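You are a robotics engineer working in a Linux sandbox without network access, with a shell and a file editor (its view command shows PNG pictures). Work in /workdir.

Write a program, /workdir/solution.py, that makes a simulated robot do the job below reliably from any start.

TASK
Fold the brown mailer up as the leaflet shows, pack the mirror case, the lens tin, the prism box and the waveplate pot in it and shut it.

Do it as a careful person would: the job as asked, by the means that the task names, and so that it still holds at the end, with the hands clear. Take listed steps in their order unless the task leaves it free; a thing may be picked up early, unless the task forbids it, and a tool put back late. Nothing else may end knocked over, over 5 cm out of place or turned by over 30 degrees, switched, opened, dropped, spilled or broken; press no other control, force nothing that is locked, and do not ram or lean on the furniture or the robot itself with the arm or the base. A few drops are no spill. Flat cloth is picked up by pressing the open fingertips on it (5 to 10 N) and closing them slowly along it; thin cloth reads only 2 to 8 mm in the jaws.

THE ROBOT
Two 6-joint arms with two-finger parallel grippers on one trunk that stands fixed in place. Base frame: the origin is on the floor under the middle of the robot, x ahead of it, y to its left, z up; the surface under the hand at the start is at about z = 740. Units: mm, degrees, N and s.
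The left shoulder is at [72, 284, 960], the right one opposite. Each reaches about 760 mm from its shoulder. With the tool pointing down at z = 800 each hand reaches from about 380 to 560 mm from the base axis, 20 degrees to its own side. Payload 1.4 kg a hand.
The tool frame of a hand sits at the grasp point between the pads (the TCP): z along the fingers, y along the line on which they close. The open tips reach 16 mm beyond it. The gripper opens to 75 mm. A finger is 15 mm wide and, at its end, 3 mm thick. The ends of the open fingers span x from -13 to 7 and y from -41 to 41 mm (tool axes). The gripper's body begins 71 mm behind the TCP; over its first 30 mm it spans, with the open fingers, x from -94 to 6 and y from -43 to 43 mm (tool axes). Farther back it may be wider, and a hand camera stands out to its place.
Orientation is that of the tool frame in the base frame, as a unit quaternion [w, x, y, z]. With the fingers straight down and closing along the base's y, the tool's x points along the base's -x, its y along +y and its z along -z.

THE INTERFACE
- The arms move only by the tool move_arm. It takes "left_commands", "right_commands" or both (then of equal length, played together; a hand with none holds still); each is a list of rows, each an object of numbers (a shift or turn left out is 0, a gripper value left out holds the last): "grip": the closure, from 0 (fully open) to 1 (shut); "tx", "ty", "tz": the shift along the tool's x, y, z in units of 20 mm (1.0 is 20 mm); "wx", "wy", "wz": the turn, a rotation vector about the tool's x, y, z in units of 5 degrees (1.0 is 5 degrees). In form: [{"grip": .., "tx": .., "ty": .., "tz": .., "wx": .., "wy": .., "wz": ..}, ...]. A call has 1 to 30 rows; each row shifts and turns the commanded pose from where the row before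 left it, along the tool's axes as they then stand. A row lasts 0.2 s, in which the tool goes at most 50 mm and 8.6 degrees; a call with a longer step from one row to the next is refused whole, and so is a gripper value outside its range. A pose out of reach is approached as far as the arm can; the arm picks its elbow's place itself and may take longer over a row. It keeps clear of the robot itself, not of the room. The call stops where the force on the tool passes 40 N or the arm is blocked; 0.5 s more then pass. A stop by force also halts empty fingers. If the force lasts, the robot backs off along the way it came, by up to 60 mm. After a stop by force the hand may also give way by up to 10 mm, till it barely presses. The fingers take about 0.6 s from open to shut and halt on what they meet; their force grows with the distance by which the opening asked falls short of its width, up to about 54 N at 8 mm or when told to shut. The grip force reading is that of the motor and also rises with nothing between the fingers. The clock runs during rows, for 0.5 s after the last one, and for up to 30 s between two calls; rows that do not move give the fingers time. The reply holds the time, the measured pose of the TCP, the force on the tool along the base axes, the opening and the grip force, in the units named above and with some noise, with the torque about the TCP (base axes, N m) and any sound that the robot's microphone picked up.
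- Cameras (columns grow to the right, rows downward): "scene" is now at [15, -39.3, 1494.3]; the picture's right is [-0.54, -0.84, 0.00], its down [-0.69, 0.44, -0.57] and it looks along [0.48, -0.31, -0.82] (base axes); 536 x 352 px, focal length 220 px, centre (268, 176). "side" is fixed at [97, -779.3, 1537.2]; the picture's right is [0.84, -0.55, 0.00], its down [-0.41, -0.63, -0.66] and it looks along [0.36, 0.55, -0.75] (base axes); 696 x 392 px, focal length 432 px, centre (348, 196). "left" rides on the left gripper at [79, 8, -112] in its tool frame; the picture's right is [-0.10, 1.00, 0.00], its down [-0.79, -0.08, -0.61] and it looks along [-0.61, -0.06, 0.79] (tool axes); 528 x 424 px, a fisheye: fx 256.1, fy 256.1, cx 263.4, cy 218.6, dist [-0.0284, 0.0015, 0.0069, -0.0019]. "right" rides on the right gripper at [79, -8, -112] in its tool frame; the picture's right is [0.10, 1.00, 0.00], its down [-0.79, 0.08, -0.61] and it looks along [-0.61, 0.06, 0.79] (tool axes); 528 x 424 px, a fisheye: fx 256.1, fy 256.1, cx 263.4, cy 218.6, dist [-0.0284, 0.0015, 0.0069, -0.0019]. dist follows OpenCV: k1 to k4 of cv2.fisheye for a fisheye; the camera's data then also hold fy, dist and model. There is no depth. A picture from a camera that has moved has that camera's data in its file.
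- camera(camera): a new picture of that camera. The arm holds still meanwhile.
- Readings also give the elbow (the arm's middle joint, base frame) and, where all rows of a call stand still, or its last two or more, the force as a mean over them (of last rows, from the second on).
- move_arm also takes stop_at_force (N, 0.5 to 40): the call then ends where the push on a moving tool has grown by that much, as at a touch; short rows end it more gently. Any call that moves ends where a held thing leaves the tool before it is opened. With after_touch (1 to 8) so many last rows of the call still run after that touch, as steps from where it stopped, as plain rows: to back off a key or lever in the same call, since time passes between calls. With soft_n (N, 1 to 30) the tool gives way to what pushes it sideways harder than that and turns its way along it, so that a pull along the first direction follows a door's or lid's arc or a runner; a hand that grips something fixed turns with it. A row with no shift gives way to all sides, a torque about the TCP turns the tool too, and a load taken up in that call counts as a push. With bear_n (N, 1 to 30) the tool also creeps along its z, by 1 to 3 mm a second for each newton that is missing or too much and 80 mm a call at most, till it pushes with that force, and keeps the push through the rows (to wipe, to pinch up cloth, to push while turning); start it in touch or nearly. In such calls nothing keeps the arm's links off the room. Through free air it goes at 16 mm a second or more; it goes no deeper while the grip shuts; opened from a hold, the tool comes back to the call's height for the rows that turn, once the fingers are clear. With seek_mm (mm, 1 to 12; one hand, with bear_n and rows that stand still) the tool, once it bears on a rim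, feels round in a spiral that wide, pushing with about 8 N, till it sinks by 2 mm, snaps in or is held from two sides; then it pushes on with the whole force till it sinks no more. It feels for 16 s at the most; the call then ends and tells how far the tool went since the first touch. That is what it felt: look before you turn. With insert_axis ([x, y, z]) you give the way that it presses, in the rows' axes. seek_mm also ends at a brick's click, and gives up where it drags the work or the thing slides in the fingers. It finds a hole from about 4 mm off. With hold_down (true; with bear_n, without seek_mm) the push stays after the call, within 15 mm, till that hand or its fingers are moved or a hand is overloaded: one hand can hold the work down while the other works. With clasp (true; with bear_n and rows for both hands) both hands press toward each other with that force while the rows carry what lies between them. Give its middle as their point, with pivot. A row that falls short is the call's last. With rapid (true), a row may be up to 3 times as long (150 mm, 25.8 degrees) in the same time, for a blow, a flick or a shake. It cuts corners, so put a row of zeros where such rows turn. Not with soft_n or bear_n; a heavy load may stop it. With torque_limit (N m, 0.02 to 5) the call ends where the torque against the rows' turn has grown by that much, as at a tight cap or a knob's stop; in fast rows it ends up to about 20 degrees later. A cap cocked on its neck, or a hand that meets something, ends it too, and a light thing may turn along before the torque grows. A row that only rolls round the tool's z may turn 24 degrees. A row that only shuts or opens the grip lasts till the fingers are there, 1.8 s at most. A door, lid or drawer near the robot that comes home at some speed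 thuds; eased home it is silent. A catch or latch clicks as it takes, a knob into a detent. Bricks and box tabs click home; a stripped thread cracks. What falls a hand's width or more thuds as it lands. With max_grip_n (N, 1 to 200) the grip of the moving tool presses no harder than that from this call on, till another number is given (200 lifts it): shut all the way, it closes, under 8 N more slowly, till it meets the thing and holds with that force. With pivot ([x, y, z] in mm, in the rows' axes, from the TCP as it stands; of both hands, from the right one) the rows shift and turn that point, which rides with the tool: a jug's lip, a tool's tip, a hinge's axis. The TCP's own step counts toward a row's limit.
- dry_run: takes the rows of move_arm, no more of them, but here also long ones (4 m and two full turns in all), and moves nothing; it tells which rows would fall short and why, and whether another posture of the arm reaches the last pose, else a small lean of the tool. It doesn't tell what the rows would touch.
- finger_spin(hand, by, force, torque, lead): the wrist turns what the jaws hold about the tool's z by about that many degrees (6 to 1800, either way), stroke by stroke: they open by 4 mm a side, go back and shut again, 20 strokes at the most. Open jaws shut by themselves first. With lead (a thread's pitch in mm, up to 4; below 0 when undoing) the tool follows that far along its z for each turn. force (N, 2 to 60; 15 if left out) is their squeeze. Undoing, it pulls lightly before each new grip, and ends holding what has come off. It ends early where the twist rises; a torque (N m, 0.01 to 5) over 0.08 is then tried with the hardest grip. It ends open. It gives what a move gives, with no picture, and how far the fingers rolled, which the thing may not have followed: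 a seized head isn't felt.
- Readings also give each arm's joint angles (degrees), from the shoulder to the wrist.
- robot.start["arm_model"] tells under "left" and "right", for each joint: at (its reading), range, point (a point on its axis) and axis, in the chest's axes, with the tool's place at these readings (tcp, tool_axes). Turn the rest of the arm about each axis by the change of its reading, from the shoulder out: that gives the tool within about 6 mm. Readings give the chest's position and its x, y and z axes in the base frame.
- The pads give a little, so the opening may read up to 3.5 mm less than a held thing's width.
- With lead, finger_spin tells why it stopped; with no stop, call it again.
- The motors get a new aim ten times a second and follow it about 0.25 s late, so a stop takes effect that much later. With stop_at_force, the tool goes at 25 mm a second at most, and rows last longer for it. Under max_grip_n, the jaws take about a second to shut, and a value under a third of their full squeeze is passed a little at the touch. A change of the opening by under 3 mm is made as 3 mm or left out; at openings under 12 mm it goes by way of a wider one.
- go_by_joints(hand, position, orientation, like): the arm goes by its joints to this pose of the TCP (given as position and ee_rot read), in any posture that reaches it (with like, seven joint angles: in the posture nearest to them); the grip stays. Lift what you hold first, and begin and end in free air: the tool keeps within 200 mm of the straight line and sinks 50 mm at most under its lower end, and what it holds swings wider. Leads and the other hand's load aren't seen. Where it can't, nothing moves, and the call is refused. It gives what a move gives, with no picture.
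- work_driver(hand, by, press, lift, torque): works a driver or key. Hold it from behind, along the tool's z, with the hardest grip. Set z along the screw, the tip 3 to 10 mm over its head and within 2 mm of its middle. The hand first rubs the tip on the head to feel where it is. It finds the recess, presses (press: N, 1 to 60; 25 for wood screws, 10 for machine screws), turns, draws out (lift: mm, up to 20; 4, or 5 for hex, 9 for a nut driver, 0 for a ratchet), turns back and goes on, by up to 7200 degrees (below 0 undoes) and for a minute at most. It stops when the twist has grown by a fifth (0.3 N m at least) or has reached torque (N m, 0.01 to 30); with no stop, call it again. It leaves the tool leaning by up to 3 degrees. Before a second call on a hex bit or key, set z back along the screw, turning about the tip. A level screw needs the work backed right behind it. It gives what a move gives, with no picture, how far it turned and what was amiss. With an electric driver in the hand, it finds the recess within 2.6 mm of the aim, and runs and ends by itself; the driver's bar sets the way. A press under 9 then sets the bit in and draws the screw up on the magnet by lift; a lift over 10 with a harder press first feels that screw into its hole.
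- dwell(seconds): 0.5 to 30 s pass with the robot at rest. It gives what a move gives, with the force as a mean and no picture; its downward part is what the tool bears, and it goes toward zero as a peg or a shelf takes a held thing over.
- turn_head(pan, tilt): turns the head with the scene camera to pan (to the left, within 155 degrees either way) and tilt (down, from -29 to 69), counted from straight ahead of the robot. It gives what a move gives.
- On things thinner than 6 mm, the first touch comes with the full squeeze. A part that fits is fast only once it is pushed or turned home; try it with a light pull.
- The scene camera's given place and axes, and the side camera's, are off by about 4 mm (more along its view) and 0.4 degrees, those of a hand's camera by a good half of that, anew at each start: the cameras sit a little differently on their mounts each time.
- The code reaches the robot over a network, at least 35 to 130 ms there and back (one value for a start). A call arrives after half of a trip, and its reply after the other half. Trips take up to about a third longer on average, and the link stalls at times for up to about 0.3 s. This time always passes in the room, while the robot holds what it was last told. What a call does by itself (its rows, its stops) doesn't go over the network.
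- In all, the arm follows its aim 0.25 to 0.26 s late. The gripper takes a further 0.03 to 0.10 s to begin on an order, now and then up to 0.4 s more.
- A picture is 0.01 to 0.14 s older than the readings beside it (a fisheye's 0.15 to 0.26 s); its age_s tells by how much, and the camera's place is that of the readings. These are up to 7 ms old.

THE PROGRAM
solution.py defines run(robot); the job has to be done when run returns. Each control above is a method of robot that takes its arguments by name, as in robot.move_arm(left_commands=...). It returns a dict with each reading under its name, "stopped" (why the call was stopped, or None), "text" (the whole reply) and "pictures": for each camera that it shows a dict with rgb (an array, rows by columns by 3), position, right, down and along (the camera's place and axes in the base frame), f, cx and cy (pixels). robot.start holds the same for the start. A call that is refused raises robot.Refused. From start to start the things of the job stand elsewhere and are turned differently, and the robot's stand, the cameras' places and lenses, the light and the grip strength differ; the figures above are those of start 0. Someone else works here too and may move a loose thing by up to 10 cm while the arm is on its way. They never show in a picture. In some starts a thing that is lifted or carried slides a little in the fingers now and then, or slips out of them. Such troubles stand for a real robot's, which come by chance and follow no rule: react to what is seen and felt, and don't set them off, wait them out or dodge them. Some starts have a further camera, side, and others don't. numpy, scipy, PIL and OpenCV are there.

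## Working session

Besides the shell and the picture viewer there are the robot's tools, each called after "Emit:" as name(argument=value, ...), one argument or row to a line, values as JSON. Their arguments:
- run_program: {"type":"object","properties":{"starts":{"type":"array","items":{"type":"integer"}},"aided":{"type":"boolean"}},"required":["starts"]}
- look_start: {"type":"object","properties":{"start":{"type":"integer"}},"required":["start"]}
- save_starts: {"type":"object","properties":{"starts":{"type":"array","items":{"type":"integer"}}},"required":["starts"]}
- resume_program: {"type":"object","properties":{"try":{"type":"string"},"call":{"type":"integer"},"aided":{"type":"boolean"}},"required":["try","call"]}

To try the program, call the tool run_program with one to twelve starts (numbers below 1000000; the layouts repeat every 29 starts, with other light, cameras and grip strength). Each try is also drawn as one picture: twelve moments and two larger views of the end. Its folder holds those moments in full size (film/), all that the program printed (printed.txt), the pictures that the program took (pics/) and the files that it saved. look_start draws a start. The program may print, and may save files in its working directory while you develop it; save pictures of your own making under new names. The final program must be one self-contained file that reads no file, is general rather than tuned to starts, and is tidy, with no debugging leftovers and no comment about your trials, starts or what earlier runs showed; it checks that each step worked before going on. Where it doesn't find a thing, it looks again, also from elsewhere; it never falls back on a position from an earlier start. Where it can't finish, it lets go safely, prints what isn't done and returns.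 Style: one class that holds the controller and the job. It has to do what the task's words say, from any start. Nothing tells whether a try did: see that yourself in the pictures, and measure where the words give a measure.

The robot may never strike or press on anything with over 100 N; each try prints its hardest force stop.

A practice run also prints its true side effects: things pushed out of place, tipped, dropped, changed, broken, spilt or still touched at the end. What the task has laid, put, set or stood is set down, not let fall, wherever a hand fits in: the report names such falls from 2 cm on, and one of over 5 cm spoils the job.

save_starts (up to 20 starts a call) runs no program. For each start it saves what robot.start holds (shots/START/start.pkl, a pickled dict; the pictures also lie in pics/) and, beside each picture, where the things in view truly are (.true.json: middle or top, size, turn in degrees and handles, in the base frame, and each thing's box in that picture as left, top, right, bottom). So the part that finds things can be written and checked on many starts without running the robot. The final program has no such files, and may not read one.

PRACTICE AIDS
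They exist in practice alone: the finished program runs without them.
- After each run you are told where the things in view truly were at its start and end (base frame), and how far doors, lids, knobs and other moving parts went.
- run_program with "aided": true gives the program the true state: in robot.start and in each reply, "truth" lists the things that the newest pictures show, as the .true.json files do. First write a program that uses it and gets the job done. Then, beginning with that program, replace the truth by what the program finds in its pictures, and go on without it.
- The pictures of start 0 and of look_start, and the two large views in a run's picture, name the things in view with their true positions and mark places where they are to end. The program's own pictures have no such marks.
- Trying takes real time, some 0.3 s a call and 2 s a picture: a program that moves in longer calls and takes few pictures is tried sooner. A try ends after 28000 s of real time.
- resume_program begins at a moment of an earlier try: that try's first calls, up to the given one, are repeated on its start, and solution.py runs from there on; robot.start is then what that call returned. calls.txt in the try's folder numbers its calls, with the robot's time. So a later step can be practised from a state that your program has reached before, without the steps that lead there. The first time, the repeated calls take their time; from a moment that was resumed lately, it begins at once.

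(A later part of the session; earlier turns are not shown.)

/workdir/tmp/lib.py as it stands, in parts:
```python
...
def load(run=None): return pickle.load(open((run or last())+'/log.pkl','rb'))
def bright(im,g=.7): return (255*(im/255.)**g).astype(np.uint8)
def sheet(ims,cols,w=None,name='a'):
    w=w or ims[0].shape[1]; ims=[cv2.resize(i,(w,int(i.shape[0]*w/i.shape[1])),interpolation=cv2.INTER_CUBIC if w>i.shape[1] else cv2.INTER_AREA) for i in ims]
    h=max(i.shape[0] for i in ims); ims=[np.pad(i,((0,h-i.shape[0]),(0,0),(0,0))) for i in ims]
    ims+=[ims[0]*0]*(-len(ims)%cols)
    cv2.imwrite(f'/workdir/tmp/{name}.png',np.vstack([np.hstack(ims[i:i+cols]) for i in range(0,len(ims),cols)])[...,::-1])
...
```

Emit:
run_program(
  starts=[0,2,9,12,17,22],
  aided=true,
)

```text
start 0: the program ran to its end; ended at 1310 s after 654 calls; force stops 0; side effects: wj packed plate was dropped, not set down; waveplate pot was let fall 8 cm into its place; picture: runs/093_start0/film.png
truly, at the start (base frame, mm): brown mailer middle [538.0, -261.0, 741.0], turned 85.0 degrees; mirror case middle [512.0, 135.0, 749.0], turned -21.0 degrees; brown mailer inside top [534.0, -261.0, 743.0], turned 85.0 degrees; lens tin middle [360.0, 123.0, 749.0], turned -129.0 degrees; prism box middle [263.0, -500.0, 749.0], turned 87.0 degrees; waveplate pot middle [402.0, -554.0, 749.0], turned -146.0 degrees; brown mailer left lid wing middle [331.0, -363.0, 741.0], turned to 0.0 degrees (shut 90.0, open 0.0); brown mailer tuck flap middle [252.0, -234.0, 741.0], turned to -0.0 degrees (shut 90.0, open 0.0); brown mailer right lid wing middle [354.0, -122.0, 741.0], turned to 0.0 degrees (shut 90.0, open 0.0); brown mailer lid middle [344.0, -243.0, 741.0],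 turned to 0.0 degrees (shut 90.0, open 0.0); brown mailer left back ear middle [429.0, -386.0, 741.0], turned to 0.0 degrees (shut 90.0, open 0.0); brown mailer back wall middle [440.0, -252.0, 741.0], turned to -0.0 degrees (shut 90.0, open 0.0); brown mailer right back ear middle [454.0, -118.0, 741.0], turned to 0.0 degrees (shut 90.0, open 0.0); brown mailer left outer wall middle [524.0, -401.0, 741.0], turned to 0.0 degrees (shut 90.0, open 0.0); brown mailer left wall top middle [521.0, -435.0, 741.0], turned to 0.0 degrees (shut 90.0, open 0.0); brown mailer left inner wall middle [518.0, -469.0, 741.0], turned to 0.0 degrees (shut 90.0, open 0.0)
truly, at the end (base frame, mm): brown mailer middle [382.0, -2.0, 742.0], turned -90.0 degrees; brown mailer inside top [386.0, -2.0, 743.0], turned -90.0 degrees; lens tin middle [422.0, 28.0, 752.0], turned -102.0 degrees; prism box middle [364.0, 31.0, 752.0], turned -180.0 degrees; waveplate pot middle [356.0, -34.0, 752.0], turned -110.0 degrees; brown mailer right wall top middle [382.0, -107.0, 804.0], turned to 94.9 degrees (shut 90.0, open 0.0); brown mailer left wall top middle [382.0, 103.0, 804.0], turned to 93.6 degrees (shut 90.0, open 0.0); brown mailer right front ear middle [345.0, -107.0, 772.0], turned to 89.6 degrees (shut 90.0, open 0.0); brown mailer left front ear middle [345.0, 103.0, 772.0], turned to 89.6 degrees (shut 90.0, open 0.0); brown mailer right outer wall middle [382.0, -110.0, 773.0], turned to 89.6 degrees (shut 90.0, open 0.0); brown mailer left outer wall middle [382.0, 107.0, 773.0], turned to 89.6 degrees (shut 90.0, open 0.0); brown mailer right inner wall middle [382.0, -104.0, 773.0], turned to 85.1 degrees (shut 90.0, open 0.0)
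truly, parts that move: brown mailer left lid wing turns from 90 (shut) to 0 (open) degrees: 0 at the start, -0.2 to 172 on the way, 95.1 at the end; brown mailer tuck flap turns from 90 (shut) to 0 (open) degrees: -0 at the start, -1 to 116.3 on the way, 88.7 at the end; brown mailer right lid wing turns from 90 (shut) to 0 (open) degrees: 0 at the start, -0.1 to 172 on the way, 94.9 at the end; brown mailer lid turns from 90 (shut) to 0 (open) degrees: 0 at the start, -39.4 to 90.9 on the way, 90.9 at the end; brown mailer left back ear turns from 90 (shut) to 0 (open) degrees: 0 at the start, -22.9 to 145 on the way, 89.6 at the end; brown mailer back wall turns from 90 (shut) to 0 (open) degrees: -0 at the start, -0 to 145.8 on the way, 91.2 at the end; brown mailer right back ear turns from 90 (shut) to 0 (open) degrees: 0 at the start, -22.9 to 146.8 on the way, 89.6 at the end; brown mailer left outer wall turns from 90 (shut) to 0 (open) degrees: 0 at the start, 0 to 90.4 on the way, 89.6 at the end
Trying to pack the mirror case: INJECTED slip
Trying to pack the lens tin: INJECTED slip
Trying to pack the prism box: INJECTED slip
Trying to pack the waveplate pot: INJECTED slip
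DONE 654

start 2: the program ran to its end; ended at 1307 s after 673 calls; force stops 0; side effects: none; picture: runs/093_start2/film.png
truly, at the start (base frame, mm): brown mailer middle [284.0, -136.0, 741.0], turned -103.0 degrees; mirror case middle [463.0, 261.0, 749.0], turned 135.0 degrees; brown mailer inside top [288.0, -137.0, 743.0], turned -103.0 degrees; lens tin middle [436.0, 147.0, 749.0], turned -37.0 degrees; prism box middle [272.0, -500.0, 749.0], turned 2.0 degrees; waveplate pot middle [523.0, -392.0, 749.0], turned -74.0 degrees; brown mailer right back ear middle [347.0, -290.0, 741.0], turned to 0.0 degrees (shut 90.0, open 0.0); brown mailer right outer wall middle [252.0, -272.0, 741.0], turned to 0.0 degrees (shut 90.0, open 0.0); brown mailer right wall top middle [244.0, -306.0, 741.0], turned to 0.0 degrees (shut 90.0, open 0.0); brown mailer back wall middle [380.0, -159.0, 741.0], turned to -0.0 degrees (shut 90.0, open 0.0); brown mailer right inner wall middle [236.0, -340.0, 741.0], turned to 0.0 degrees (shut 90.0, open 0.0); brown mailer right lid wing middle [447.0, -299.0, 741.0], turned to 0.0 degrees (shut 90.0, open 0.0); brown mailer right front ear middle [159.0, -245.0, 741.0], turned to -0.0 degrees (shut 90.0, open 0.0); brown mailer lid middle [473.0, -181.0, 741.0], turned to 0.0 degrees (shut 90.0, open 0.0); brown mailer front wall middle [189.0, -113.0, 741.0], turned to 0.0 degrees (shut 90.0, open 0.0); brown mailer left back ear middle [409.0, -27.0, 741.0], turned to 0.0 degrees (shut 90.0, open 0.0)
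truly, at the end (base frame, mm): brown mailer middle [380.0, -1.0, 742.0], turned -89.0 degrees; mirror case middle [415.0, -32.0, 752.0], turned -89.0 degrees; brown mailer inside top [384.0, -1.0, 743.0], turned -89.0 degrees; lens tin middle [421.0, 29.0, 752.0], turned 11.0 degrees; prism box middle [358.0, 32.0, 752.0], turned 1.0 degrees; waveplate pot middle [359.0, -33.0, 752.0], turned -82.0 degrees; brown mailer right wall top middle [382.0, -106.0, 804.0], turned to 94.9 degrees (shut 90.0, open 0.0); brown mailer left wall top middle [379.0, 104.0, 805.0], turned to 83.7 degrees (shut 90.0, open 0.0); brown mailer left front ear middle [342.0, 103.0, 772.0], turned to 89.6 degrees (shut 90.0, open 0.0); brown mailer right outer wall middle [382.0, -110.0, 773.0], turned to 89.6 degrees (shut 90.0, open 0.0); brown mailer left outer wall middle [379.0, 107.0, 773.0], turned to 89.6 degrees (shut 90.0, open 0.0); brown mailer right inner wall middle [382.0, -103.0, 773.0], turned to 85.1 degrees (shut 90.0, open 0.0)
truly, parts that move: brown mailer right back ear turns from 90 (shut) to 0 (open) degrees: 0 at the start, -27.7 to 147.8 on the way, 89.6 at the end; brown mailer right outer wall turns from 90 (shut) to 0 (open) degrees: 0 at the start, 0 to 90 on the way, 89.6 at the end; brown mailer right wall top turns from 90 (shut) to 0 (open) degrees: 0 at the start, -1.2 to 98.2 on the way, 94.9 at the end; brown mailer back wall turns from 90 (shut) to 0 (open) degrees: -0 at the start, -0.1 to 147.4 on the way, 91.2 at the end; brown mailer right inner wall turns from 90 (shut) to 0 (open) degrees: 0 at the start, -1.2 to 110.9 on the way, 85.1 at the end; brown mailer right lid wing turns from 90 (shut) to 0 (open) degrees: 0 at the start, -0.8 to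 172 on the way, 94.9 at the end; brown mailer right front ear turns from 90 (shut) to 0 (open) degrees: -0 at the start, -20.1 to 151 on the way, 89.6 at the end; brown mailer lid turns from 90 (shut) to 0 (open) degrees: 0 at the start, -37 to 90.9 on the way, 90.8 at the end
Trying to pack the mirror case: INJECTED slip
Trying to pack the lens tin: INJECTED slip
Trying to pack the prism box: INJECTED slip
Trying to pack the waveplate pot: INJECTED slip
DONE 673

start 9: the program ran to its end; ended at 1011 s after 530 calls; force stops 0; side effects: wj packed mirror was dropped, not set down; wj packed lens was dropped, not set down; mirror case was let fall 6 cm into its place; lens tin was let fall 7 cm into its place; picture: runs/093_start9/film.png
truly, at the start (base frame, mm): brown mailer middle [311.0, -14.0, 741.0], turned -81.0 degrees; mirror case middle [489.0, 344.0, 749.0], turned 61.0 degrees; brown mailer inside top [315.0, -13.0, 743.0], turned -81.0 degrees; lens tin middle [349.0, 282.0, 749.0], turned 167.0 degrees; prism box middle [367.0, -501.0, 749.0], turned 165.0 degrees; waveplate pot middle [300.0, -354.0, 749.0], turned 52.0 degrees; brown mailer right wall top middle [339.0, -186.0, 741.0], turned to 0.0 degrees (shut 90.0, open 0.0); brown mailer right outer wall middle [333.0, -152.0, 741.0], turned to 0.0 degrees (shut 90.0, open 0.0); brown mailer right inner wall middle [345.0, -220.0, 741.0], turned to 0.0 degrees (shut 90.0, open 0.0); brown mailer right back ear middle [428.0, -131.0, 741.0], turned to 0.0 degrees (shut 90.0, open 0.0); brown mailer right front ear middle [237.0, -162.0, 741.0], turned to -0.0 degrees (shut 90.0, open 0.0); brown mailer back wall middle [408.0, 2.0, 741.0], turned to -0.0 degrees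 (shut 90.0, open 0.0); brown mailer right lid wing middle [524.0, -101.0, 741.0], turned to 0.0 degrees (shut 90.0, open 0.0); brown mailer left outer wall middle [289.0, 124.0, 741.0], turned to 0.0 degrees (shut 90.0, open 0.0); brown mailer left front ear middle [194.0, 104.0, 741.0], turned to -0.0 degrees (shut 90.0, open 0.0); brown mailer left wall top middle [283.0, 159.0, 741.0], turned to 0.0 degrees (shut 90.0, open 0.0)
truly, at the end (base frame, mm): brown mailer middle [383.0, 0.0, 741.0], turned -91.0 degrees; mirror case middle [393.0, 203.0, 749.0], turned -163.0 degrees; brown mailer inside top [387.0, 0.0, 743.0], turned -91.0 degrees; lens tin middle [309.0, 159.0, 749.0], turned -29.0 degrees; prism box middle [367.0, -501.0, 749.0], turned 165.0 degrees; waveplate pot middle [300.0, -354.0, 749.0], turned 52.0 degrees; brown mailer right wall top middle [381.0, -105.0, 805.0], turned to 82.9 degrees (shut 90.0, open 0.0); brown mailer left wall top middle [385.0, 106.0, 804.0], turned to 94.5 degrees (shut 90.0, open 0.0); brown mailer right lid wing middle [446.0, -96.0, 875.0], turned to 93.7 degrees (shut 90.0, open 0.0); brown mailer right outer wall middle [381.0, -108.0, 773.0], turned to 89.6 degrees (shut 90.0, open 0.0); brown mailer left outer wall middle [385.0, 109.0, 773.0], turned to 89.6 degrees (shut 90.0, open 0.0); brown mailer left lid wing middle [449.0, 94.0, 875.0], turned to 94.8 degrees (shut 90.0, open 0.0); brown mailer right inner wall middle [381.0, -101.0, 774.0], turned to 96.4 degrees (shut 90.0, open 0.0)
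truly, parts that move: brown mailer right wall top turns from 90 (shut) to 0 (open) degrees: 0 at the start, 0 to 98.1 on the way, 82.9 at the end; brown mailer right outer wall turns from 90 (shut) to 0 (open) degrees: 0 at the start, 0 to 90 on the way, 89.6 at the end; brown mailer right inner wall turns from 90 (shut) to 0 (open) degrees: 0 at the start, 0 to 109.8 on the way, 96.4 at the end; brown mailer right back ear turns from 90 (shut) to 0 (open) degrees: 0 at the start, -25.7 to 145.4 on the way, 89.6 at the end; brown mailer right front ear turns from 90 (shut) to 0 (open) degrees: -0 at the start, -19.5 to 154.6 on the way, 89.6 at the end; brown mailer back wall turns from 90 (shut) to 0 (open) degrees: -0 at the start, -0.1 to 146.8 on the way, 89.3 at the end; brown mailer right lid wing turns from 90 (shut) to 0 (open) degrees: 0 at the start, 0 to 172 on the way, 93.7 at the end; brown mailer left outer wall turns from 90 (shut) to 0 (open) degrees: 0 at the start, 0 to 90.2 on the way, 89.6 at the end
Trying to pack the mirror case: INJECTED slip
The mirror case is not to be made out in the box, but it is nowhere outside.
The mirror case is not to be made out in the box, but it is nowhere outside.
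Trying to pack the lens tin: INJECTED slip
Trying to pack the lens tin: the lens tin cannot be taken
Trying to pack the lens tin: the lens tin cannot be taken
Trying to pack the lens tin: the lens tin cannot be taken
ABORT #528 RuntimeError('could not pack the lens tin') go:1981

start 12: the program ran to its end; ended at 1248 s after 656 calls; force stops 0; side effects: wj packed mirror was dropped, not set down; mirror case was let fall 8 cm into its place; picture: runs/093_start12/film.png
truly, at the start (base frame, mm): brown mailer middle [439.0, 67.0, 741.0], turned -72.0 degrees; mirror case middle [642.0, 506.0, 749.0], turned 175.0 degrees; brown mailer inside top [443.0, 68.0, 743.0], turned -72.0 degrees; lens tin middle [539.0, 325.0, 749.0], turned 98.0 degrees; prism box middle [532.0, -349.0, 749.0], turned 117.0 degrees; waveplate pot middle [330.0, -178.0, 749.0], turned -56.0 degrees; brown mailer right front ear middle [390.0, -92.0, 741.0], turned to -0.0 degrees (shut 90.0, open 0.0); brown mailer front wall middle [346.0, 36.0, 741.0], turned to 0.0 degrees (shut 90.0, open 0.0); brown mailer right outer wall middle [483.0, -66.0, 741.0], turned to 0.0 degrees (shut 90.0, open 0.0); brown mailer right wall top middle [494.0, -99.0, 741.0], turned to 0.0 degrees (shut 90.0, open 0.0); brown mailer left front ear middle [305.0, 165.0, 741.0], turned to -0.0 degrees (shut 90.0, open 0.0); brown mailer left inner wall middle [374.0, 265.0, 741.0], turned to 0.0 degrees (shut 90.0, open 0.0); brown mailer right inner wall middle [505.0, -132.0, 741.0], turned to 0.0 degrees (shut 90.0, open 0.0); brown mailer left wall top middle [384.0, 233.0, 741.0], turned to 0.0 degrees (shut 90.0, open 0.0); brown mailer left outer wall middle [395.0,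 200.0, 741.0], turned to 0.0 degrees (shut 90.0, open 0.0); brown mailer right back ear middle [573.0, -31.0, 741.0], turned to 0.0 degrees (shut 90.0, open 0.0)
truly, at the end (base frame, mm): brown mailer middle [383.0, 2.0, 741.0], turned -90.0 degrees; mirror case middle [362.0, 223.0, 749.0], turned 170.0 degrees; brown mailer inside top [387.0, 2.0, 743.0], turned -90.0 degrees; lens tin middle [424.0, 31.0, 752.0], turned 95.0 degrees; prism box middle [364.0, 43.0, 752.0], turned 179.0 degrees; waveplate pot middle [361.0, -28.0, 752.0], turned -102.0 degrees; brown mailer left wall top middle [384.0, 107.0, 804.0], turned to 94.5 degrees (shut 90.0, open 0.0); brown mailer left front ear middle [347.0, 107.0, 772.0], turned to 89.6 degrees (shut 90.0, open 0.0); brown mailer right wall top middle [383.0, -103.0, 804.0], turned to 93.2 degrees (shut 90.0, open 0.0); brown mailer right front ear middle [346.0, -103.0, 772.0], turned to 89.6 degrees (shut 90.0, open 0.0); brown mailer left outer wall middle [384.0, 110.0, 773.0], turned to 89.6 degrees (shut 90.0, open 0.0); brown mailer right outer wall middle [383.0, -107.0, 773.0], turned to 89.6 degrees (shut 90.0, open 0.0); brown mailer left inner wall middle [384.0, 103.0, 773.0], turned to 84.8 degrees (shut 90.0, open 0.0); brown mailer left lid wing middle [383.0, 97.0, 779.0], turned to 94.3 degrees (shut 90.0, open 0.0)
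truly, parts that move: brown mailer right front ear turns from 90 (shut) to 0 (open) degrees: -0 at the start, -23.7 to 154.2 on the way, 89.6 at the end; brown mailer front wall turns from 90 (shut) to 0 (open) degrees: 0 at the start, -0.1 to 144.9 on the way, 89.2 at the end; brown mailer right outer wall turns from 90 (shut) to 0 (open) degrees: 0 at the start, 0 to 90.4 on the way, 89.6 at the end; brown mailer right wall top turns from 90 (shut) to 0 (open) degrees: 0 at the start, 0 to 98.1 on the way, 93.2 at the end; brown mailer left front ear turns from 90 (shut) to 0 (open) degrees: -0 at the start, -23.7 to 151 on the way, 89.6 at the end; brown mailer left inner wall turns from 90 (shut) to 0 (open) degrees: 0 at the start, -1.6 to 104.3 on the way, 84.8 at the end; brown mailer right inner wall turns from 90 (shut) to 0 (open) degrees: 0 at the start, 0 to 108.2 on the way, 86.2 at the end; brown mailer left wall top turns from 90 (shut) to 0 (open) degrees: 0 at the start, -1.6 to 98.2 on the way, 94.5 at the end
Trying to pack the mirror case: INJECTED slip
The mirror case is not to be made out in the box, but it is nowhere outside.
The mirror case is not to be made out in the box, but it is nowhere outside.
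Trying to pack the lens tin: INJECTED slip
Trying to pack the prism box: INJECTED slip
Trying to pack the waveplate pot: INJECTED slip
DONE 656

start 17: the program ran to its end; ended at 1292 s after 672 calls; force stops 0; side effects: none; picture: runs/093_start17/film.png
truly, at the start (base frame, mm): brown mailer middle [387.0, -51.0, 741.0], turned -102.0 degrees; mirror case middle [407.0, 279.0, 749.0], turned -20.0 degrees; brown mailer inside top [391.0, -52.0, 743.0], turned -102.0 degrees; lens tin middle [580.0, 131.0, 749.0], turned -86.0 degrees; prism box middle [534.0, -320.0, 749.0], turned -11.0 degrees; waveplate pot middle [546.0, -396.0, 749.0], turned 139.0 degrees; brown mailer left front ear middle [322.0, 102.0, 741.0], turned to -0.0 degrees (shut 90.0, open 0.0); brown mailer front wall middle [292.0, -30.0, 741.0], turned to 0.0 degrees (shut 90.0, open 0.0); brown mailer right front ear middle [264.0, -162.0, 741.0], turned to -0.0 degrees (shut 90.0, open 0.0); brown mailer right outer wall middle [357.0, -188.0, 741.0], turned to 0.0 degrees (shut 90.0, open 0.0); brown mailer right wall top middle [350.0, -222.0, 741.0], turned to 0.0 degrees (shut 90.0, open 0.0); brown mailer right inner wall middle [343.0, -255.0, 741.0], turned to 0.0 degrees (shut 90.0, open 0.0); brown mailer left outer wall middle [417.0, 86.0, 741.0], turned to 0.0 degrees (shut 90.0, open 0.0); brown mailer left wall top middle [425.0, 120.0, 741.0], turned to 0.0 degrees (shut 90.0, open 0.0); brown mailer right back ear middle [453.0, -203.0, 741.0], turned to 0.0 degrees (shut 90.0, open 0.0); brown mailer left inner wall middle [432.0, 154.0, 741.0], turned to 0.0 degrees (shut 90.0, open 0.0)
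truly, at the end (base frame, mm): brown mailer middle [384.0, 1.0, 741.0], turned -90.0 degrees; mirror case middle [417.0, -29.0, 752.0], turned 90.0 degrees; brown mailer inside top [388.0, 1.0, 743.0], turned -90.0 degrees; lens tin middle [422.0, 31.0, 752.0], turned -68.0 degrees; prism box middle [363.0, 39.0, 752.0], turned 3.0 degrees; waveplate pot middle [359.0, -29.0, 752.0], turned 129.0 degrees; brown mailer left wall top middle [384.0, 107.0, 804.0], turned to 93.9 degrees (shut 90.0, open 0.0); brown mailer right wall top middle [384.0, -104.0, 804.0], turned to 93.9 degrees (shut 90.0, open 0.0); brown mailer left front ear middle [347.0, 106.0, 772.0], turned to 89.6 degrees (shut 90.0, open 0.0); brown mailer right front ear middle [347.0, -104.0, 772.0], turned to 89.6 degrees (shut 90.0, open 0.0); brown mailer left outer wall middle [384.0, 110.0, 773.0], turned to 89.6 degrees (shut 90.0, open 0.0); brown mailer right outer wall middle [384.0, -107.0, 773.0], turned to 89.6 degrees (shut 90.0, open 0.0); brown mailer left inner wall middle [384.0, 103.0, 773.0], turned to 85.4 degrees (shut 90.0, open 0.0); brown mailer left lid wing middle [383.0, 97.0, 779.0], turned to 94.4 degrees (shut 90.0, open 0.0)
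truly, parts that move: brown mailer left front ear turns from 90 (shut) to 0 (open) degrees: -0 at the start, -24.7 to 156 on the way, 89.6 at the end; brown mailer front wall turns from 90 (shut) to 0 (open) degrees: 0 at the start, 0 to 145.3 on the way, 89.2 at the end; brown mailer right front ear turns from 90 (shut) to 0 (open) degrees: -0 at the start, -24.7 to 149.4 on the way, 89.6 at the end; brown mailer right outer wall turns from 90 (shut) to 0 (open) degrees: 0 at the start, 0 to 90.4 on the way, 89.6 at the end; brown mailer right wall top turns from 90 (shut) to 0 (open) degrees: 0 at the start, -1.6 to 98.2 on the way, 93.9 at the end; brown mailer right inner wall turns from 90 (shut) to 0 (open) degrees: 0 at the start, -1.5 to 110.2 on the way, 85.4 at the end; brown mailer left outer wall turns from 90 (shut) to 0 (open) degrees: 0 at the start, 0 to 90 on the way, 89.6 at the end; brown mailer left wall top turns from 90 (shut) to 0 (open) degrees: 0 at the start, 0 to 97.9 on the way, 93.9 at the end
Trying to pack the mirror case: INJECTED slip
Trying to pack the lens tin: INJECTED slip
Trying to pack the prism box: INJECTED slip
Trying to pack the waveplate pot: INJECTED slip
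DONE 672

start 22: the program ran to its end; ended at 1304 s after 707 calls; force stops 0; side effects: wj packed mirror was dropped, not set down; wj packed plate was dropped, not set down; mirror case was let fall 8 cm into its place; waveplate pot was let fall 7 cm into its place; picture: runs/093_start22/film.png
truly, at the start (base frame, mm): brown mailer middle [316.0, -25.0, 741.0], turned -111.0 degrees; mirror case middle [516.0, 312.0, 749.0], turned -170.0 degrees; brown mailer inside top [320.0, -27.0, 743.0], turned -111.0 degrees; lens tin middle [295.0, 350.0, 749.0], turned -177.0 degrees; prism box middle [328.0, -357.0, 749.0], turned -18.0 degrees; waveplate pot middle [496.0, -341.0, 749.0], turned 6.0 degrees; brown mailer left front ear middle [274.0, 135.0, 741.0], turned to -0.0 degrees (shut 90.0, open 0.0); brown mailer left outer wall middle [366.0, 106.0, 741.0], turned to 0.0 degrees (shut 90.0, open 0.0); brown mailer left wall top middle [379.0, 138.0, 741.0], turned to 0.0 degrees (shut 90.0, open 0.0); brown mailer left inner wall middle [391.0, 170.0, 741.0], turned to 0.0 degrees (shut 90.0, open 0.0); brown mailer right back ear middle [359.0, -186.0, 741.0], turned to 0.0 degrees (shut 90.0, open 0.0); brown mailer front wall middle [225.0, 10.0, 741.0], turned to 0.0 degrees (shut 90.0, open 0.0); brown mailer right wall top middle [254.0, -189.0, 741.0], turned to 0.0 degrees (shut 90.0, open 0.0); brown mailer right outer wall middle [266.0, -156.0, 741.0], turned to 0.0 degrees (shut 90.0, open 0.0); brown mailer right inner wall middle [242.0, -221.0, 741.0], turned to 0.0 degrees (shut 90.0, open 0.0); brown mailer right lid wing middle [456.0, -208.0, 741.0], turned to 0.0 degrees (shut 90.0, open 0.0)
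truly, at the end (base frame, mm): brown mailer middle [385.0, 1.0, 741.0], turned -90.0 degrees; mirror case middle [357.0, 140.0, 749.0], turned -180.0 degrees; brown mailer inside top [389.0, 1.0, 743.0], turned -90.0 degrees; lens tin middle [425.0, 28.0, 752.0], turned 109.0 degrees; prism box middle [363.0, 35.0, 752.0], turned 2.0 degrees; waveplate pot middle [361.0, -133.0, 761.0], turned 2.0 degrees; brown mailer left wall top middle [384.0, 106.0, 804.0], turned to 92.7 degrees (shut 90.0, open 0.0); brown mailer left front ear middle [347.0, 106.0, 772.0], turned to 89.6 degrees (shut 90.0, open 0.0); brown mailer right wall top middle [385.0, -105.0, 805.0], turned to 80.6 degrees (shut 90.0, open 0.0); brown mailer right front ear middle [348.0, -105.0, 772.0], turned to 89.6 degrees (shut 90.0, open 0.0); brown mailer left outer wall middle [384.0, 109.0, 773.0], turned to 89.6 degrees (shut 90.0, open 0.0); brown mailer right outer wall middle [385.0, -108.0, 773.0], turned to 89.6 degrees (shut 90.0, open 0.0); brown mailer left inner wall middle [384.0, 102.0, 773.0], turned to 86.6 degrees (shut 90.0, open 0.0)
truly, parts that move: brown mailer left front ear turns from 90 (shut) to 0 (open) degrees: -0 at the start, -19.7 to 152.8 on the way, 89.6 at the end; brown mailer left outer wall turns from 90 (shut) to 0 (open) degrees: 0 at the start, 0 to 90.4 on the way, 89.6 at the end; brown mailer left wall top turns from 90 (shut) to 0 (open) degrees: 0 at the start, 0 to 97.9 on the way, 92.7 at the end; brown mailer left inner wall turns from 90 (shut) to 0 (open) degrees: 0 at the start, 0 to 108.1 on the way, 86.6 at the end; brown mailer right back ear turns from 90 (shut) to 0 (open) degrees: 0 at the start, -21.6 to 144.3 on the way, 89.6 at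 the end; brown mailer front wall turns from 90 (shut) to 0 (open) degrees: 0 at the start, -0.5 to 143.5 on the way, 89.2 at the end; brown mailer right wall top turns from 90 (shut) to 0 (open) degrees: 0 at the start, -1.1 to 98.1 on the way, 80.6 at the end; brown mailer right outer wall turns from 90 (shut) to 0 (open) degrees: 0 at the start, 0 to 89.9 on the way, 89.6 at the end
Trying to clear the table: the prism box is not in the fingers
Trying to pack the mirror case: INJECTED slip
The mirror case is not to be made out in the box, but it is nowhere outside.
The mirror case is not to be made out in the box, but it is nowhere outside.
Trying to pack the lens tin: INJECTED slip
Trying to pack the prism box: INJECTED slip
Trying to pack the waveplate pot: INJECTED slip
The waveplate pot is not to be made out in the box, but it is nowhere outside.
The waveplate pot is not to be made out in the box, but it is nowhere outside.
DONE 707
```

```bash
cd /workdir; for s in 0 2 9 12 17 22; do echo == $s; grep -E "SLIP|tidy|tidied|drawn|  !|>> .*stop|ABORT" runs/093_start$s/notes.txt | grep -v "held thing left" | cut -c1-150; done
```

```text
== 0
SLIP mirror case left at 45 -> [-58.5 -24.3 12 ] yaw 91 tilt 0 #361
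tidy mirror case from [-57 -23.8 21 ] #394 d=0,-1,1
drawn #403 d=0,-1,1 | l [31 39 26] e[2 2 5] F[-1 -1 7] w0.0
tidied #406 d=0,-1,1 true-est [-0.3 -1.7] z752 yaw -3 tilt 0
SLIP lens tin left at 20 -> [-32.5 -24.9 12 ] yaw -10 tilt 0 #431
tidy lens tin from [-32 -24.8 21 ] #464 d=0,-0,1
drawn #473 d=0,-0,1 | l [-29 41 25] e[2 2 4] F[0 -1 7] w0.0
tidied #476 d=0,-0,1 true-est [0.4 0 ] z752 yaw -102 tilt 0
SLIP prism box right at 145 -> [156.2 -25.7 9 ] yaw -90 tilt 0 #501
drawn #534 d=0,-0,1 | r [357 -228 762] e[5 0 4] F[1 0 5] w0.0
SLIP waveplate pot right at 20 -> [32.3 -25.8 12 ] yaw -19 tilt 0 #580
tidy waveplate pot from [32.6 -25.8 21 ] #613 d=0,-1,1
== 2
SLIP mirror case left at 130 -> [-144.5 -24.1 9 ] yaw -90 tilt 0 #367
SLIP lens tin left at 165 -> [-181.4 -24.4 9 ] yaw 78 tilt 0 #439
SLIP prism box right at 20 -> [32.5 -24.6 12 ] yaw 90 tilt 0 #511
tidy prism box from [34.1 -24.5 21 ] #544 d=-0,-1,-0
drawn #553 d=-0,-1,0 | r [-34 -19 25] e[-1 -2 4] F[0 -1 6] w0.0
tidied #556 d=-0,-1,0 true-est [-5.1 0.7] z752 yaw 2 tilt 0
SLIP waveplate pot right at 145 -> [185.2 -49.4 9 ] yaw 28 tilt 0 #581
== 9
SLIP mirror case left at 115 -> [-201.9 7.2 9 ] yaw -71 tilt 180 #343
SLIP lens tin left at 115 -> [-158.6 -75.3 9 ] yaw 62 tilt 0 #409
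ABORT #528 RuntimeError('could not pack the lens tin') go:1981
== 12
SLIP mirror case left at 115 -> [-222.3 -23.3 9 ] yaw -99 tilt 180 #358
SLIP lens tin left at 45 -> [-58.2 -23.5 12 ] yaw -174 tilt 0 #424
tidy lens tin from [-55 -25.1 21 ] #457 d=0,-1,1
drawn #466 d=-1,-1,1 | l [-27 44 26] e[4 5 5] F[1 -1 7] w0.0
tidied #469 d=0,-1,1 true-est [0.9 -0.7] z752 yaw 94 tilt 0
SLIP prism box right at 20 -> [31 -25.6 12 ] yaw -90 tilt 0 #494
tidy prism box from [33.9 -26.1 21 ] #527 d=0,-1,1
drawn #536 d=0,-1,1 | r [-40 -17 25] e[-7 0 4] F[0 0 6] w0.0
tidied #539 d=0,-1,1 true-est [-4.8 8.2] z752 yaw 179 tilt 0
SLIP waveplate pot right at 165 -> [177.9 -27.5 9 ] yaw 11 tilt 0 #564
== 17
SLIP mirror case left at 165 -> [-170.3 -26.3 9 ] yaw 90 tilt 0 #371
SLIP lens tin left at 20 -> [-32.3 -24.8 12 ] yaw 22 tilt 0 #443
tidy lens tin from [-30.2 -25.8 21 ] #476 d=1,0,-0
drawn #485 d=1,0,0 | l [-27 40 26] e[4 1 5] F[1 -1 8] w0.0
tidied #488 d=1,0,0 true-est [0.5 -2.8] z752 yaw -68 tilt 0
SLIP prism box right at 70 -> [78.9 -25.4 12 ] yaw 90 tilt 0 #513
tidy prism box from [81.3 -26.4 21 ] #546 d=1,0,-0
drawn #555 d=1,0,0 | r [-49 -18 25] e[-2 -1 4] F[1 -1 6] w0.0
tidied #558 d=1,0,0 true-est [-3.3 4.6] z752 yaw 3 tilt 0
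SLIP waveplate pot right at 145 -> [186.9 -30.1 9 ] yaw -119 tilt 0 #583
== 22
SLIP mirror case left at 130 -> [-139.1 -25.3 9 ] yaw -90 tilt 0 #418
SLIP lens tin left at 20 -> [-32.1 -25.1 12 ] yaw -160 tilt 0 #484
tidy lens tin from [-31.3 -25.1 21 ] #517 d=-1,1,-0
drawn #526 d=-1,1,0 | l [-26 43 27] e[5 4 6] F[0 -1 7] w0.0
tidied #529 d=-1,1,0 true-est [2.4 -3 ] z752 yaw 109 tilt 0
SLIP prism box right at 20 -> [34.7 -23.5 12 ] yaw 91 tilt 0 #554
tidy prism box from [36.3 -22.6 21 ] #587 d=-1,2,-0
drawn #596 d=-1,2,0 | r [-34 -17 25] e[-1 0 4] F[3 -2 6] w0.0
tidied #599 d=-1,2,0 true-est [-3.2 2.1] z752 yaw 3 tilt 0
SLIP waveplate pot right at 115 -> [133.5 -23.3 21 ] yaw 92 tilt 90 #624
```

```bash
cd /workdir && grep -A40 "SLIP mirror" runs/093_start22/notes.txt | grep -E "things|inside" | head -24 | cut -c1-120; echo; grep -A75 "SLIP lens" runs/093_start9/notes.txt | grep -vE " fit " | head -30 | cut -c1-150; cat > tmp/t2.py <<'EOF'
exec(open('/workdir/tmp/lib.py').read())
ims=[]
for st,c0 in ((9,409),(12,358),(22,418)):
    L=load(f'/workdir/runs/093_start{st}')
    sc=[e for e in L if e['call']>c0+12 and 'scene' in e['reply'].get('pictures',{}) and e['name']=='camera'][0]
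    im=sc['reply']['pictures']['scene']['rgb']; ims.append(bright(im[90:270,130:400]))
    h=[e for e in L if e['call']>c0+12 and 'left' in e['reply'].get('pictures',{}) and e['name']=='camera']
    for e in h[:2]: ims.append(bright(e['reply']['pictures']['left']['rgb'][:352]))
sheet(ims,3,480)
EOF
python3 tmp/t2.py
```

```text
inside mirror case 0.30 #436 d=-1,1,0 true-est [-110.5 167.2] z749 yaw -180 tilt 0
things {'wave': 0.8, 'lens': 0.8, 'pris': 0.77, 'mirr': 0.43} #440 d=-1,1,-0
things {'wave': 0.8, 'lens': 0.79, 'pris': 0.77, 'mirr': 0.43} #448 d=-1,1,-0
inside mirror case 0.31 #452 d=-1,1,0 true-est [-110.5 147 ] z749 yaw -180 tilt 0
inside mirror case 0.29 #459 d=-1,1,0 true-est [-110.5 143.5] z749 yaw -180 tilt 0
things {'wave': 0.8, 'lens': 0.79, 'pris': 0.77, 'mirr': 0.44} #463 d=-1,1,-0
things {'wave': 0.8, 'lens': 0.79, 'pris': 0.77, 'mirr': 0.43} #471 d=-1,1,-0
inside mirror case 0.30 #502 d=-1,1,0 true-est [-110.5 167.3] z749 yaw -180 tilt 0
inside lens tin 0.68 #502 d=-1,1,0 true-est [-0.4 2.3] z752 yaw 110 tilt 0
things {'wave': 0.8, 'pris': 0.77, 'lens': 0.48, 'mirr': 0.44} #510 d=-1,1,-0
inside mirror case 0.28 #514 d=-1,1,0 true-est [9.2 213 ] z749 yaw -180 tilt 0
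inside lens tin 0.67 #514 d=-1,1,0 true-est [-0.5 1.9] z752 yaw 110 tilt 0
inside mirror case 0.34 #533 d=-1,1,0 true-est [-71.4 115.6] z749 yaw -180 tilt 0
inside lens tin 0.67 #533 d=-1,1,0 true-est [0.6 2.8] z752 yaw 109 tilt 0
things {'wave': 0.8, 'pris': 0.76, 'lens': 0.47, 'mirr': 0.43} #541 d=-1,2,-0

SLIP lens tin left at 115 -> [-158.6 -75.3 9 ] yaw 62 tilt 0 #409
MISHAP pack the lens tin: INJECTED slip #409 d=0,-0,0
inside mirror case 0.37 #427 d=0,-0,0 true-est [-74.4 235.3] z749 yaw -163 tilt 180
inside lens tin 0.29 #427 d=0,-0,0 true-est [-151.6 141 ] z749 yaw -29 tilt 0
things {'wave': 0.81, 'lens': 0.79, 'pris': 0.76, 'mirr': 0.41} #431 d=0,-0,0
RETRY pack the lens tin #435
things {'wave': 0.81, 'lens': 0.78, 'pris': 0.76, 'mirr': 0.41} #439 d=0,-0,0
see lens tin 0.46 [-2.9 0.8 0.1] #442 d=0,-0,0 true-est [1.4 -2.1] z749 yaw -29 tilt 0
MISHAP pack the lens tin: the lens tin cannot be taken #442 d=0,-0,0
inside mirror case 0.38 #458 d=0,-0,0 true-est [-74.2 237.5] z749 yaw -163 tilt 180
things {'wave': 0.81, 'lens': 0.79, 'pris': 0.76, 'mirr': 0.42} #462 d=0,-0,0
RETRY pack the lens tin #466
things {'wave': 0.82, 'lens': 0.79, 'pris': 0.76, 'mirr': 0.41} #470 d=0,-0,0
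see lens tin 0.45 [-3.2 1.1 -0.1] #473 d=0,-0,0 true-est [1.8 -2.3] z749 yaw -29 tilt 0
MISHAP pack the lens tin: the lens tin cannot be taken #473 d=0,-0,0
inside mirror case 0.38 #489 d=0,-0,0 true-est [-74.2 237.7] z749 yaw -163 tilt 180
things {'wave': 0.81, 'lens': 0.79, 'pris': 0.76, 'mirr': 0.42} #493 d=0,-0,0
RETRY pack the lens tin #497
things {'wave': 0.81, 'lens': 0.79, 'pris': 0.76, 'mirr': 0.41} #501 d=0,-0,0
see lens tin 0.45 [-3.3 1.2 -0.3] #504 d=0,-0,0 true-est [1.8 -2.4] z749 yaw -29 tilt 0
MISHAP pack the lens tin: the lens tin cannot be taken #504 d=0,-0,0
inside mirror case 0.34 #520 d=0,-0,0 true-est [-74.4 243.5] z749 yaw -163 tilt 180
things {'wave': 0.81, 'lens': 0.79, 'pris': 0.77, 'mirr': 0.41} #524 d=0,-0,0
RETRY pack the lens tin #528
ABORT #528 RuntimeError('could not pack the lens tin') go:1981
end #530 d=0,-0,0
```

View /workdir/tmp/a.png

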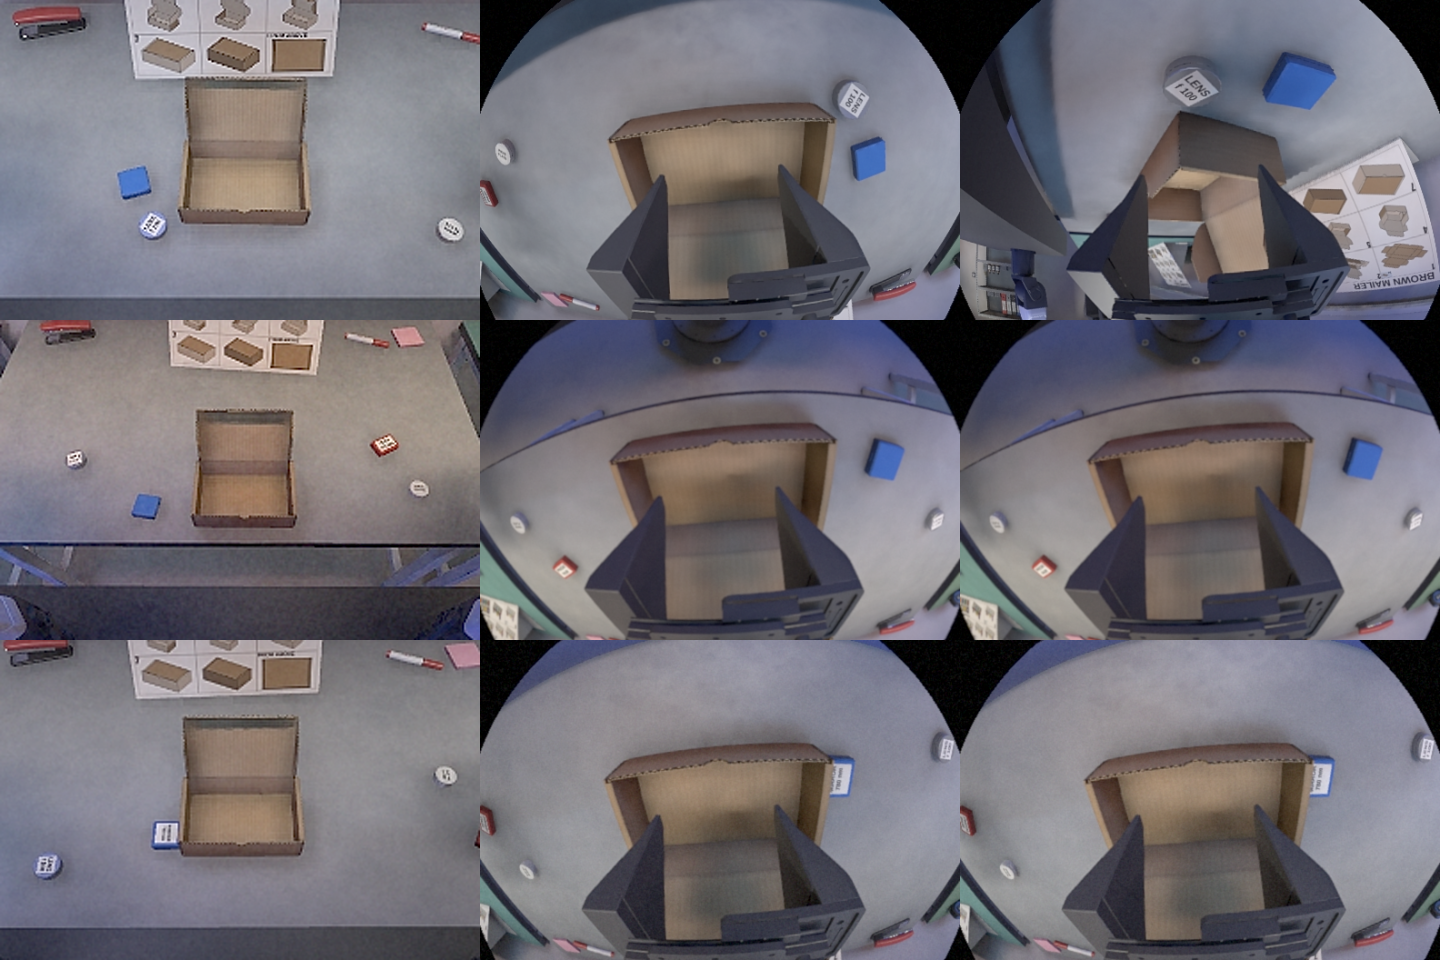

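```bash
cd /workdir && sed -n 1,62p src/d_see.py
```

```text
    # ------------------------------------------------------------------ the scene camera

    def glance(self, pan=0):
        """A picture from the scene camera, with the camera's true pose."""
        if pan != self.pan:
            self.call('turn_head', pan=pan, tilt=60)
            self.pan = pan
        picture = self.call('camera', camera='scene')['pictures']['scene']
        return picture, camera_pose(picture) @ shift(self.eye_error)

    def hidden(self, camera, low, shape, step):
        """The part of a top view of the table that the robot hides."""
        mask = np.zeros(shape, np.uint8)
        from_head = camera[2, 3] > TABLE + 500
        mask[:, :max(0, int(((cast(camera, TRUNK_EDGE) if from_head else TRUNK_EDGE)[0] - low[0]) / step))] = 1
        for hand in HANDS if from_head else ():
            for *point, radius in self.spheres(hand, self.read_joints(hand)):
                scale = (camera[2, 3] - TABLE) / (camera[2, 3] - point[2])
                middle = ((cast(camera, np.array(point)) - low) / step).round().astype(int)
                cv2.circle(mask, middle.tolist(), int((radius + 12) * scale / step), 1, -1)
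        return mask > 0

    def card_view(self, picture, camera, low, size, step):
        """A top view of how much each spot looks like brown card, and where it shows either card or table.

        Card in shade is less brown, so each spot is compared with the card next to it.
        """
        image = top_view(picture, camera, low, size, step)
        light = image.mean(-1)
        seen = (light > 12) & ~self.hidden(camera, low, light.shape, step)
        warmth = (image[..., 0] - image[..., 2]) / (image[..., 0] + image[..., 2])
        lit = seen & (light > .6 * np.percentile(light[seen], 70))
        rough = warmth - np.percentile(warmth[lit], 30)
        table = lit & ~grow(blur(rough, 4 / step) > .1, 12 / step) & (rough > -.1)
        local = [blur(values * table, 50 / step) / (blur(table, 50 / step) + 1e-6) for values in (warmth, light)]
        warmth -= local[0]
        usual = np.median(warmth[lit & (warmth > .1)])
        smooth = blur(warmth, 2 / step)
        nearby = cv2.dilate(smooth * seen, np.ones((int(14 / step) | 1,) * 2))
        card = np.clip(warmth / np.clip(nearby, .5 * usual, usual), ~grow(smooth < .35 * usual, 6 / step), 1)
        for x, y, radius in self.clutter + [(*place[:2], 45) for place in self.things.values()]:
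            rows, columns = np.ogrid[:len(seen), :len(seen[0])]
            seen &= np.hypot(low[0] + step * columns - x, low[1] + step * rows - y) > radius
        dark = blur(light, 2 / step) < .66 * local[1]
        if all(self.tabs.values()):     # the box's shaded walls are hardly browner than the table at their feet
            card[~dark & (smooth < .55 * usual) & grow(dark & (card > .6), 16 / step)] = 0
        return card, seen & ~grow(dark & ~grow(card > .6, 3 / step), 3 / step)

    @staticmethod
    def silhouette(camera, frame, angles, low, shape, step):
        """The mailer as the camera sees it against the table, in a top view."""
        mask = np.zeros((shape[0] * 3, shape[1] * 3), np.uint8)
        for corners in panel_corners(angles):
            fill(mask, (cast(camera, apply(frame, corners)) - low) / step * 3 + 1, 255)
        return cv2.resize(mask, shape[::-1], interpolation=cv2.INTER_AREA) / np.float32(255)

    def search_mailer(self, picture, camera, angles, yaws):
        """The mailer's rough frame, anywhere on the table, at one of these yaws."""
        low, step = np.array([-200., -900.]), 6.
        card, seen = self.card_view(picture, camera, low, (1300, 1800), step)
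        evidence, middle, best = ((2 * card - 1) * seen).astype(np.float32), apply(self.mailer, MIDDLE)[:2], []
```

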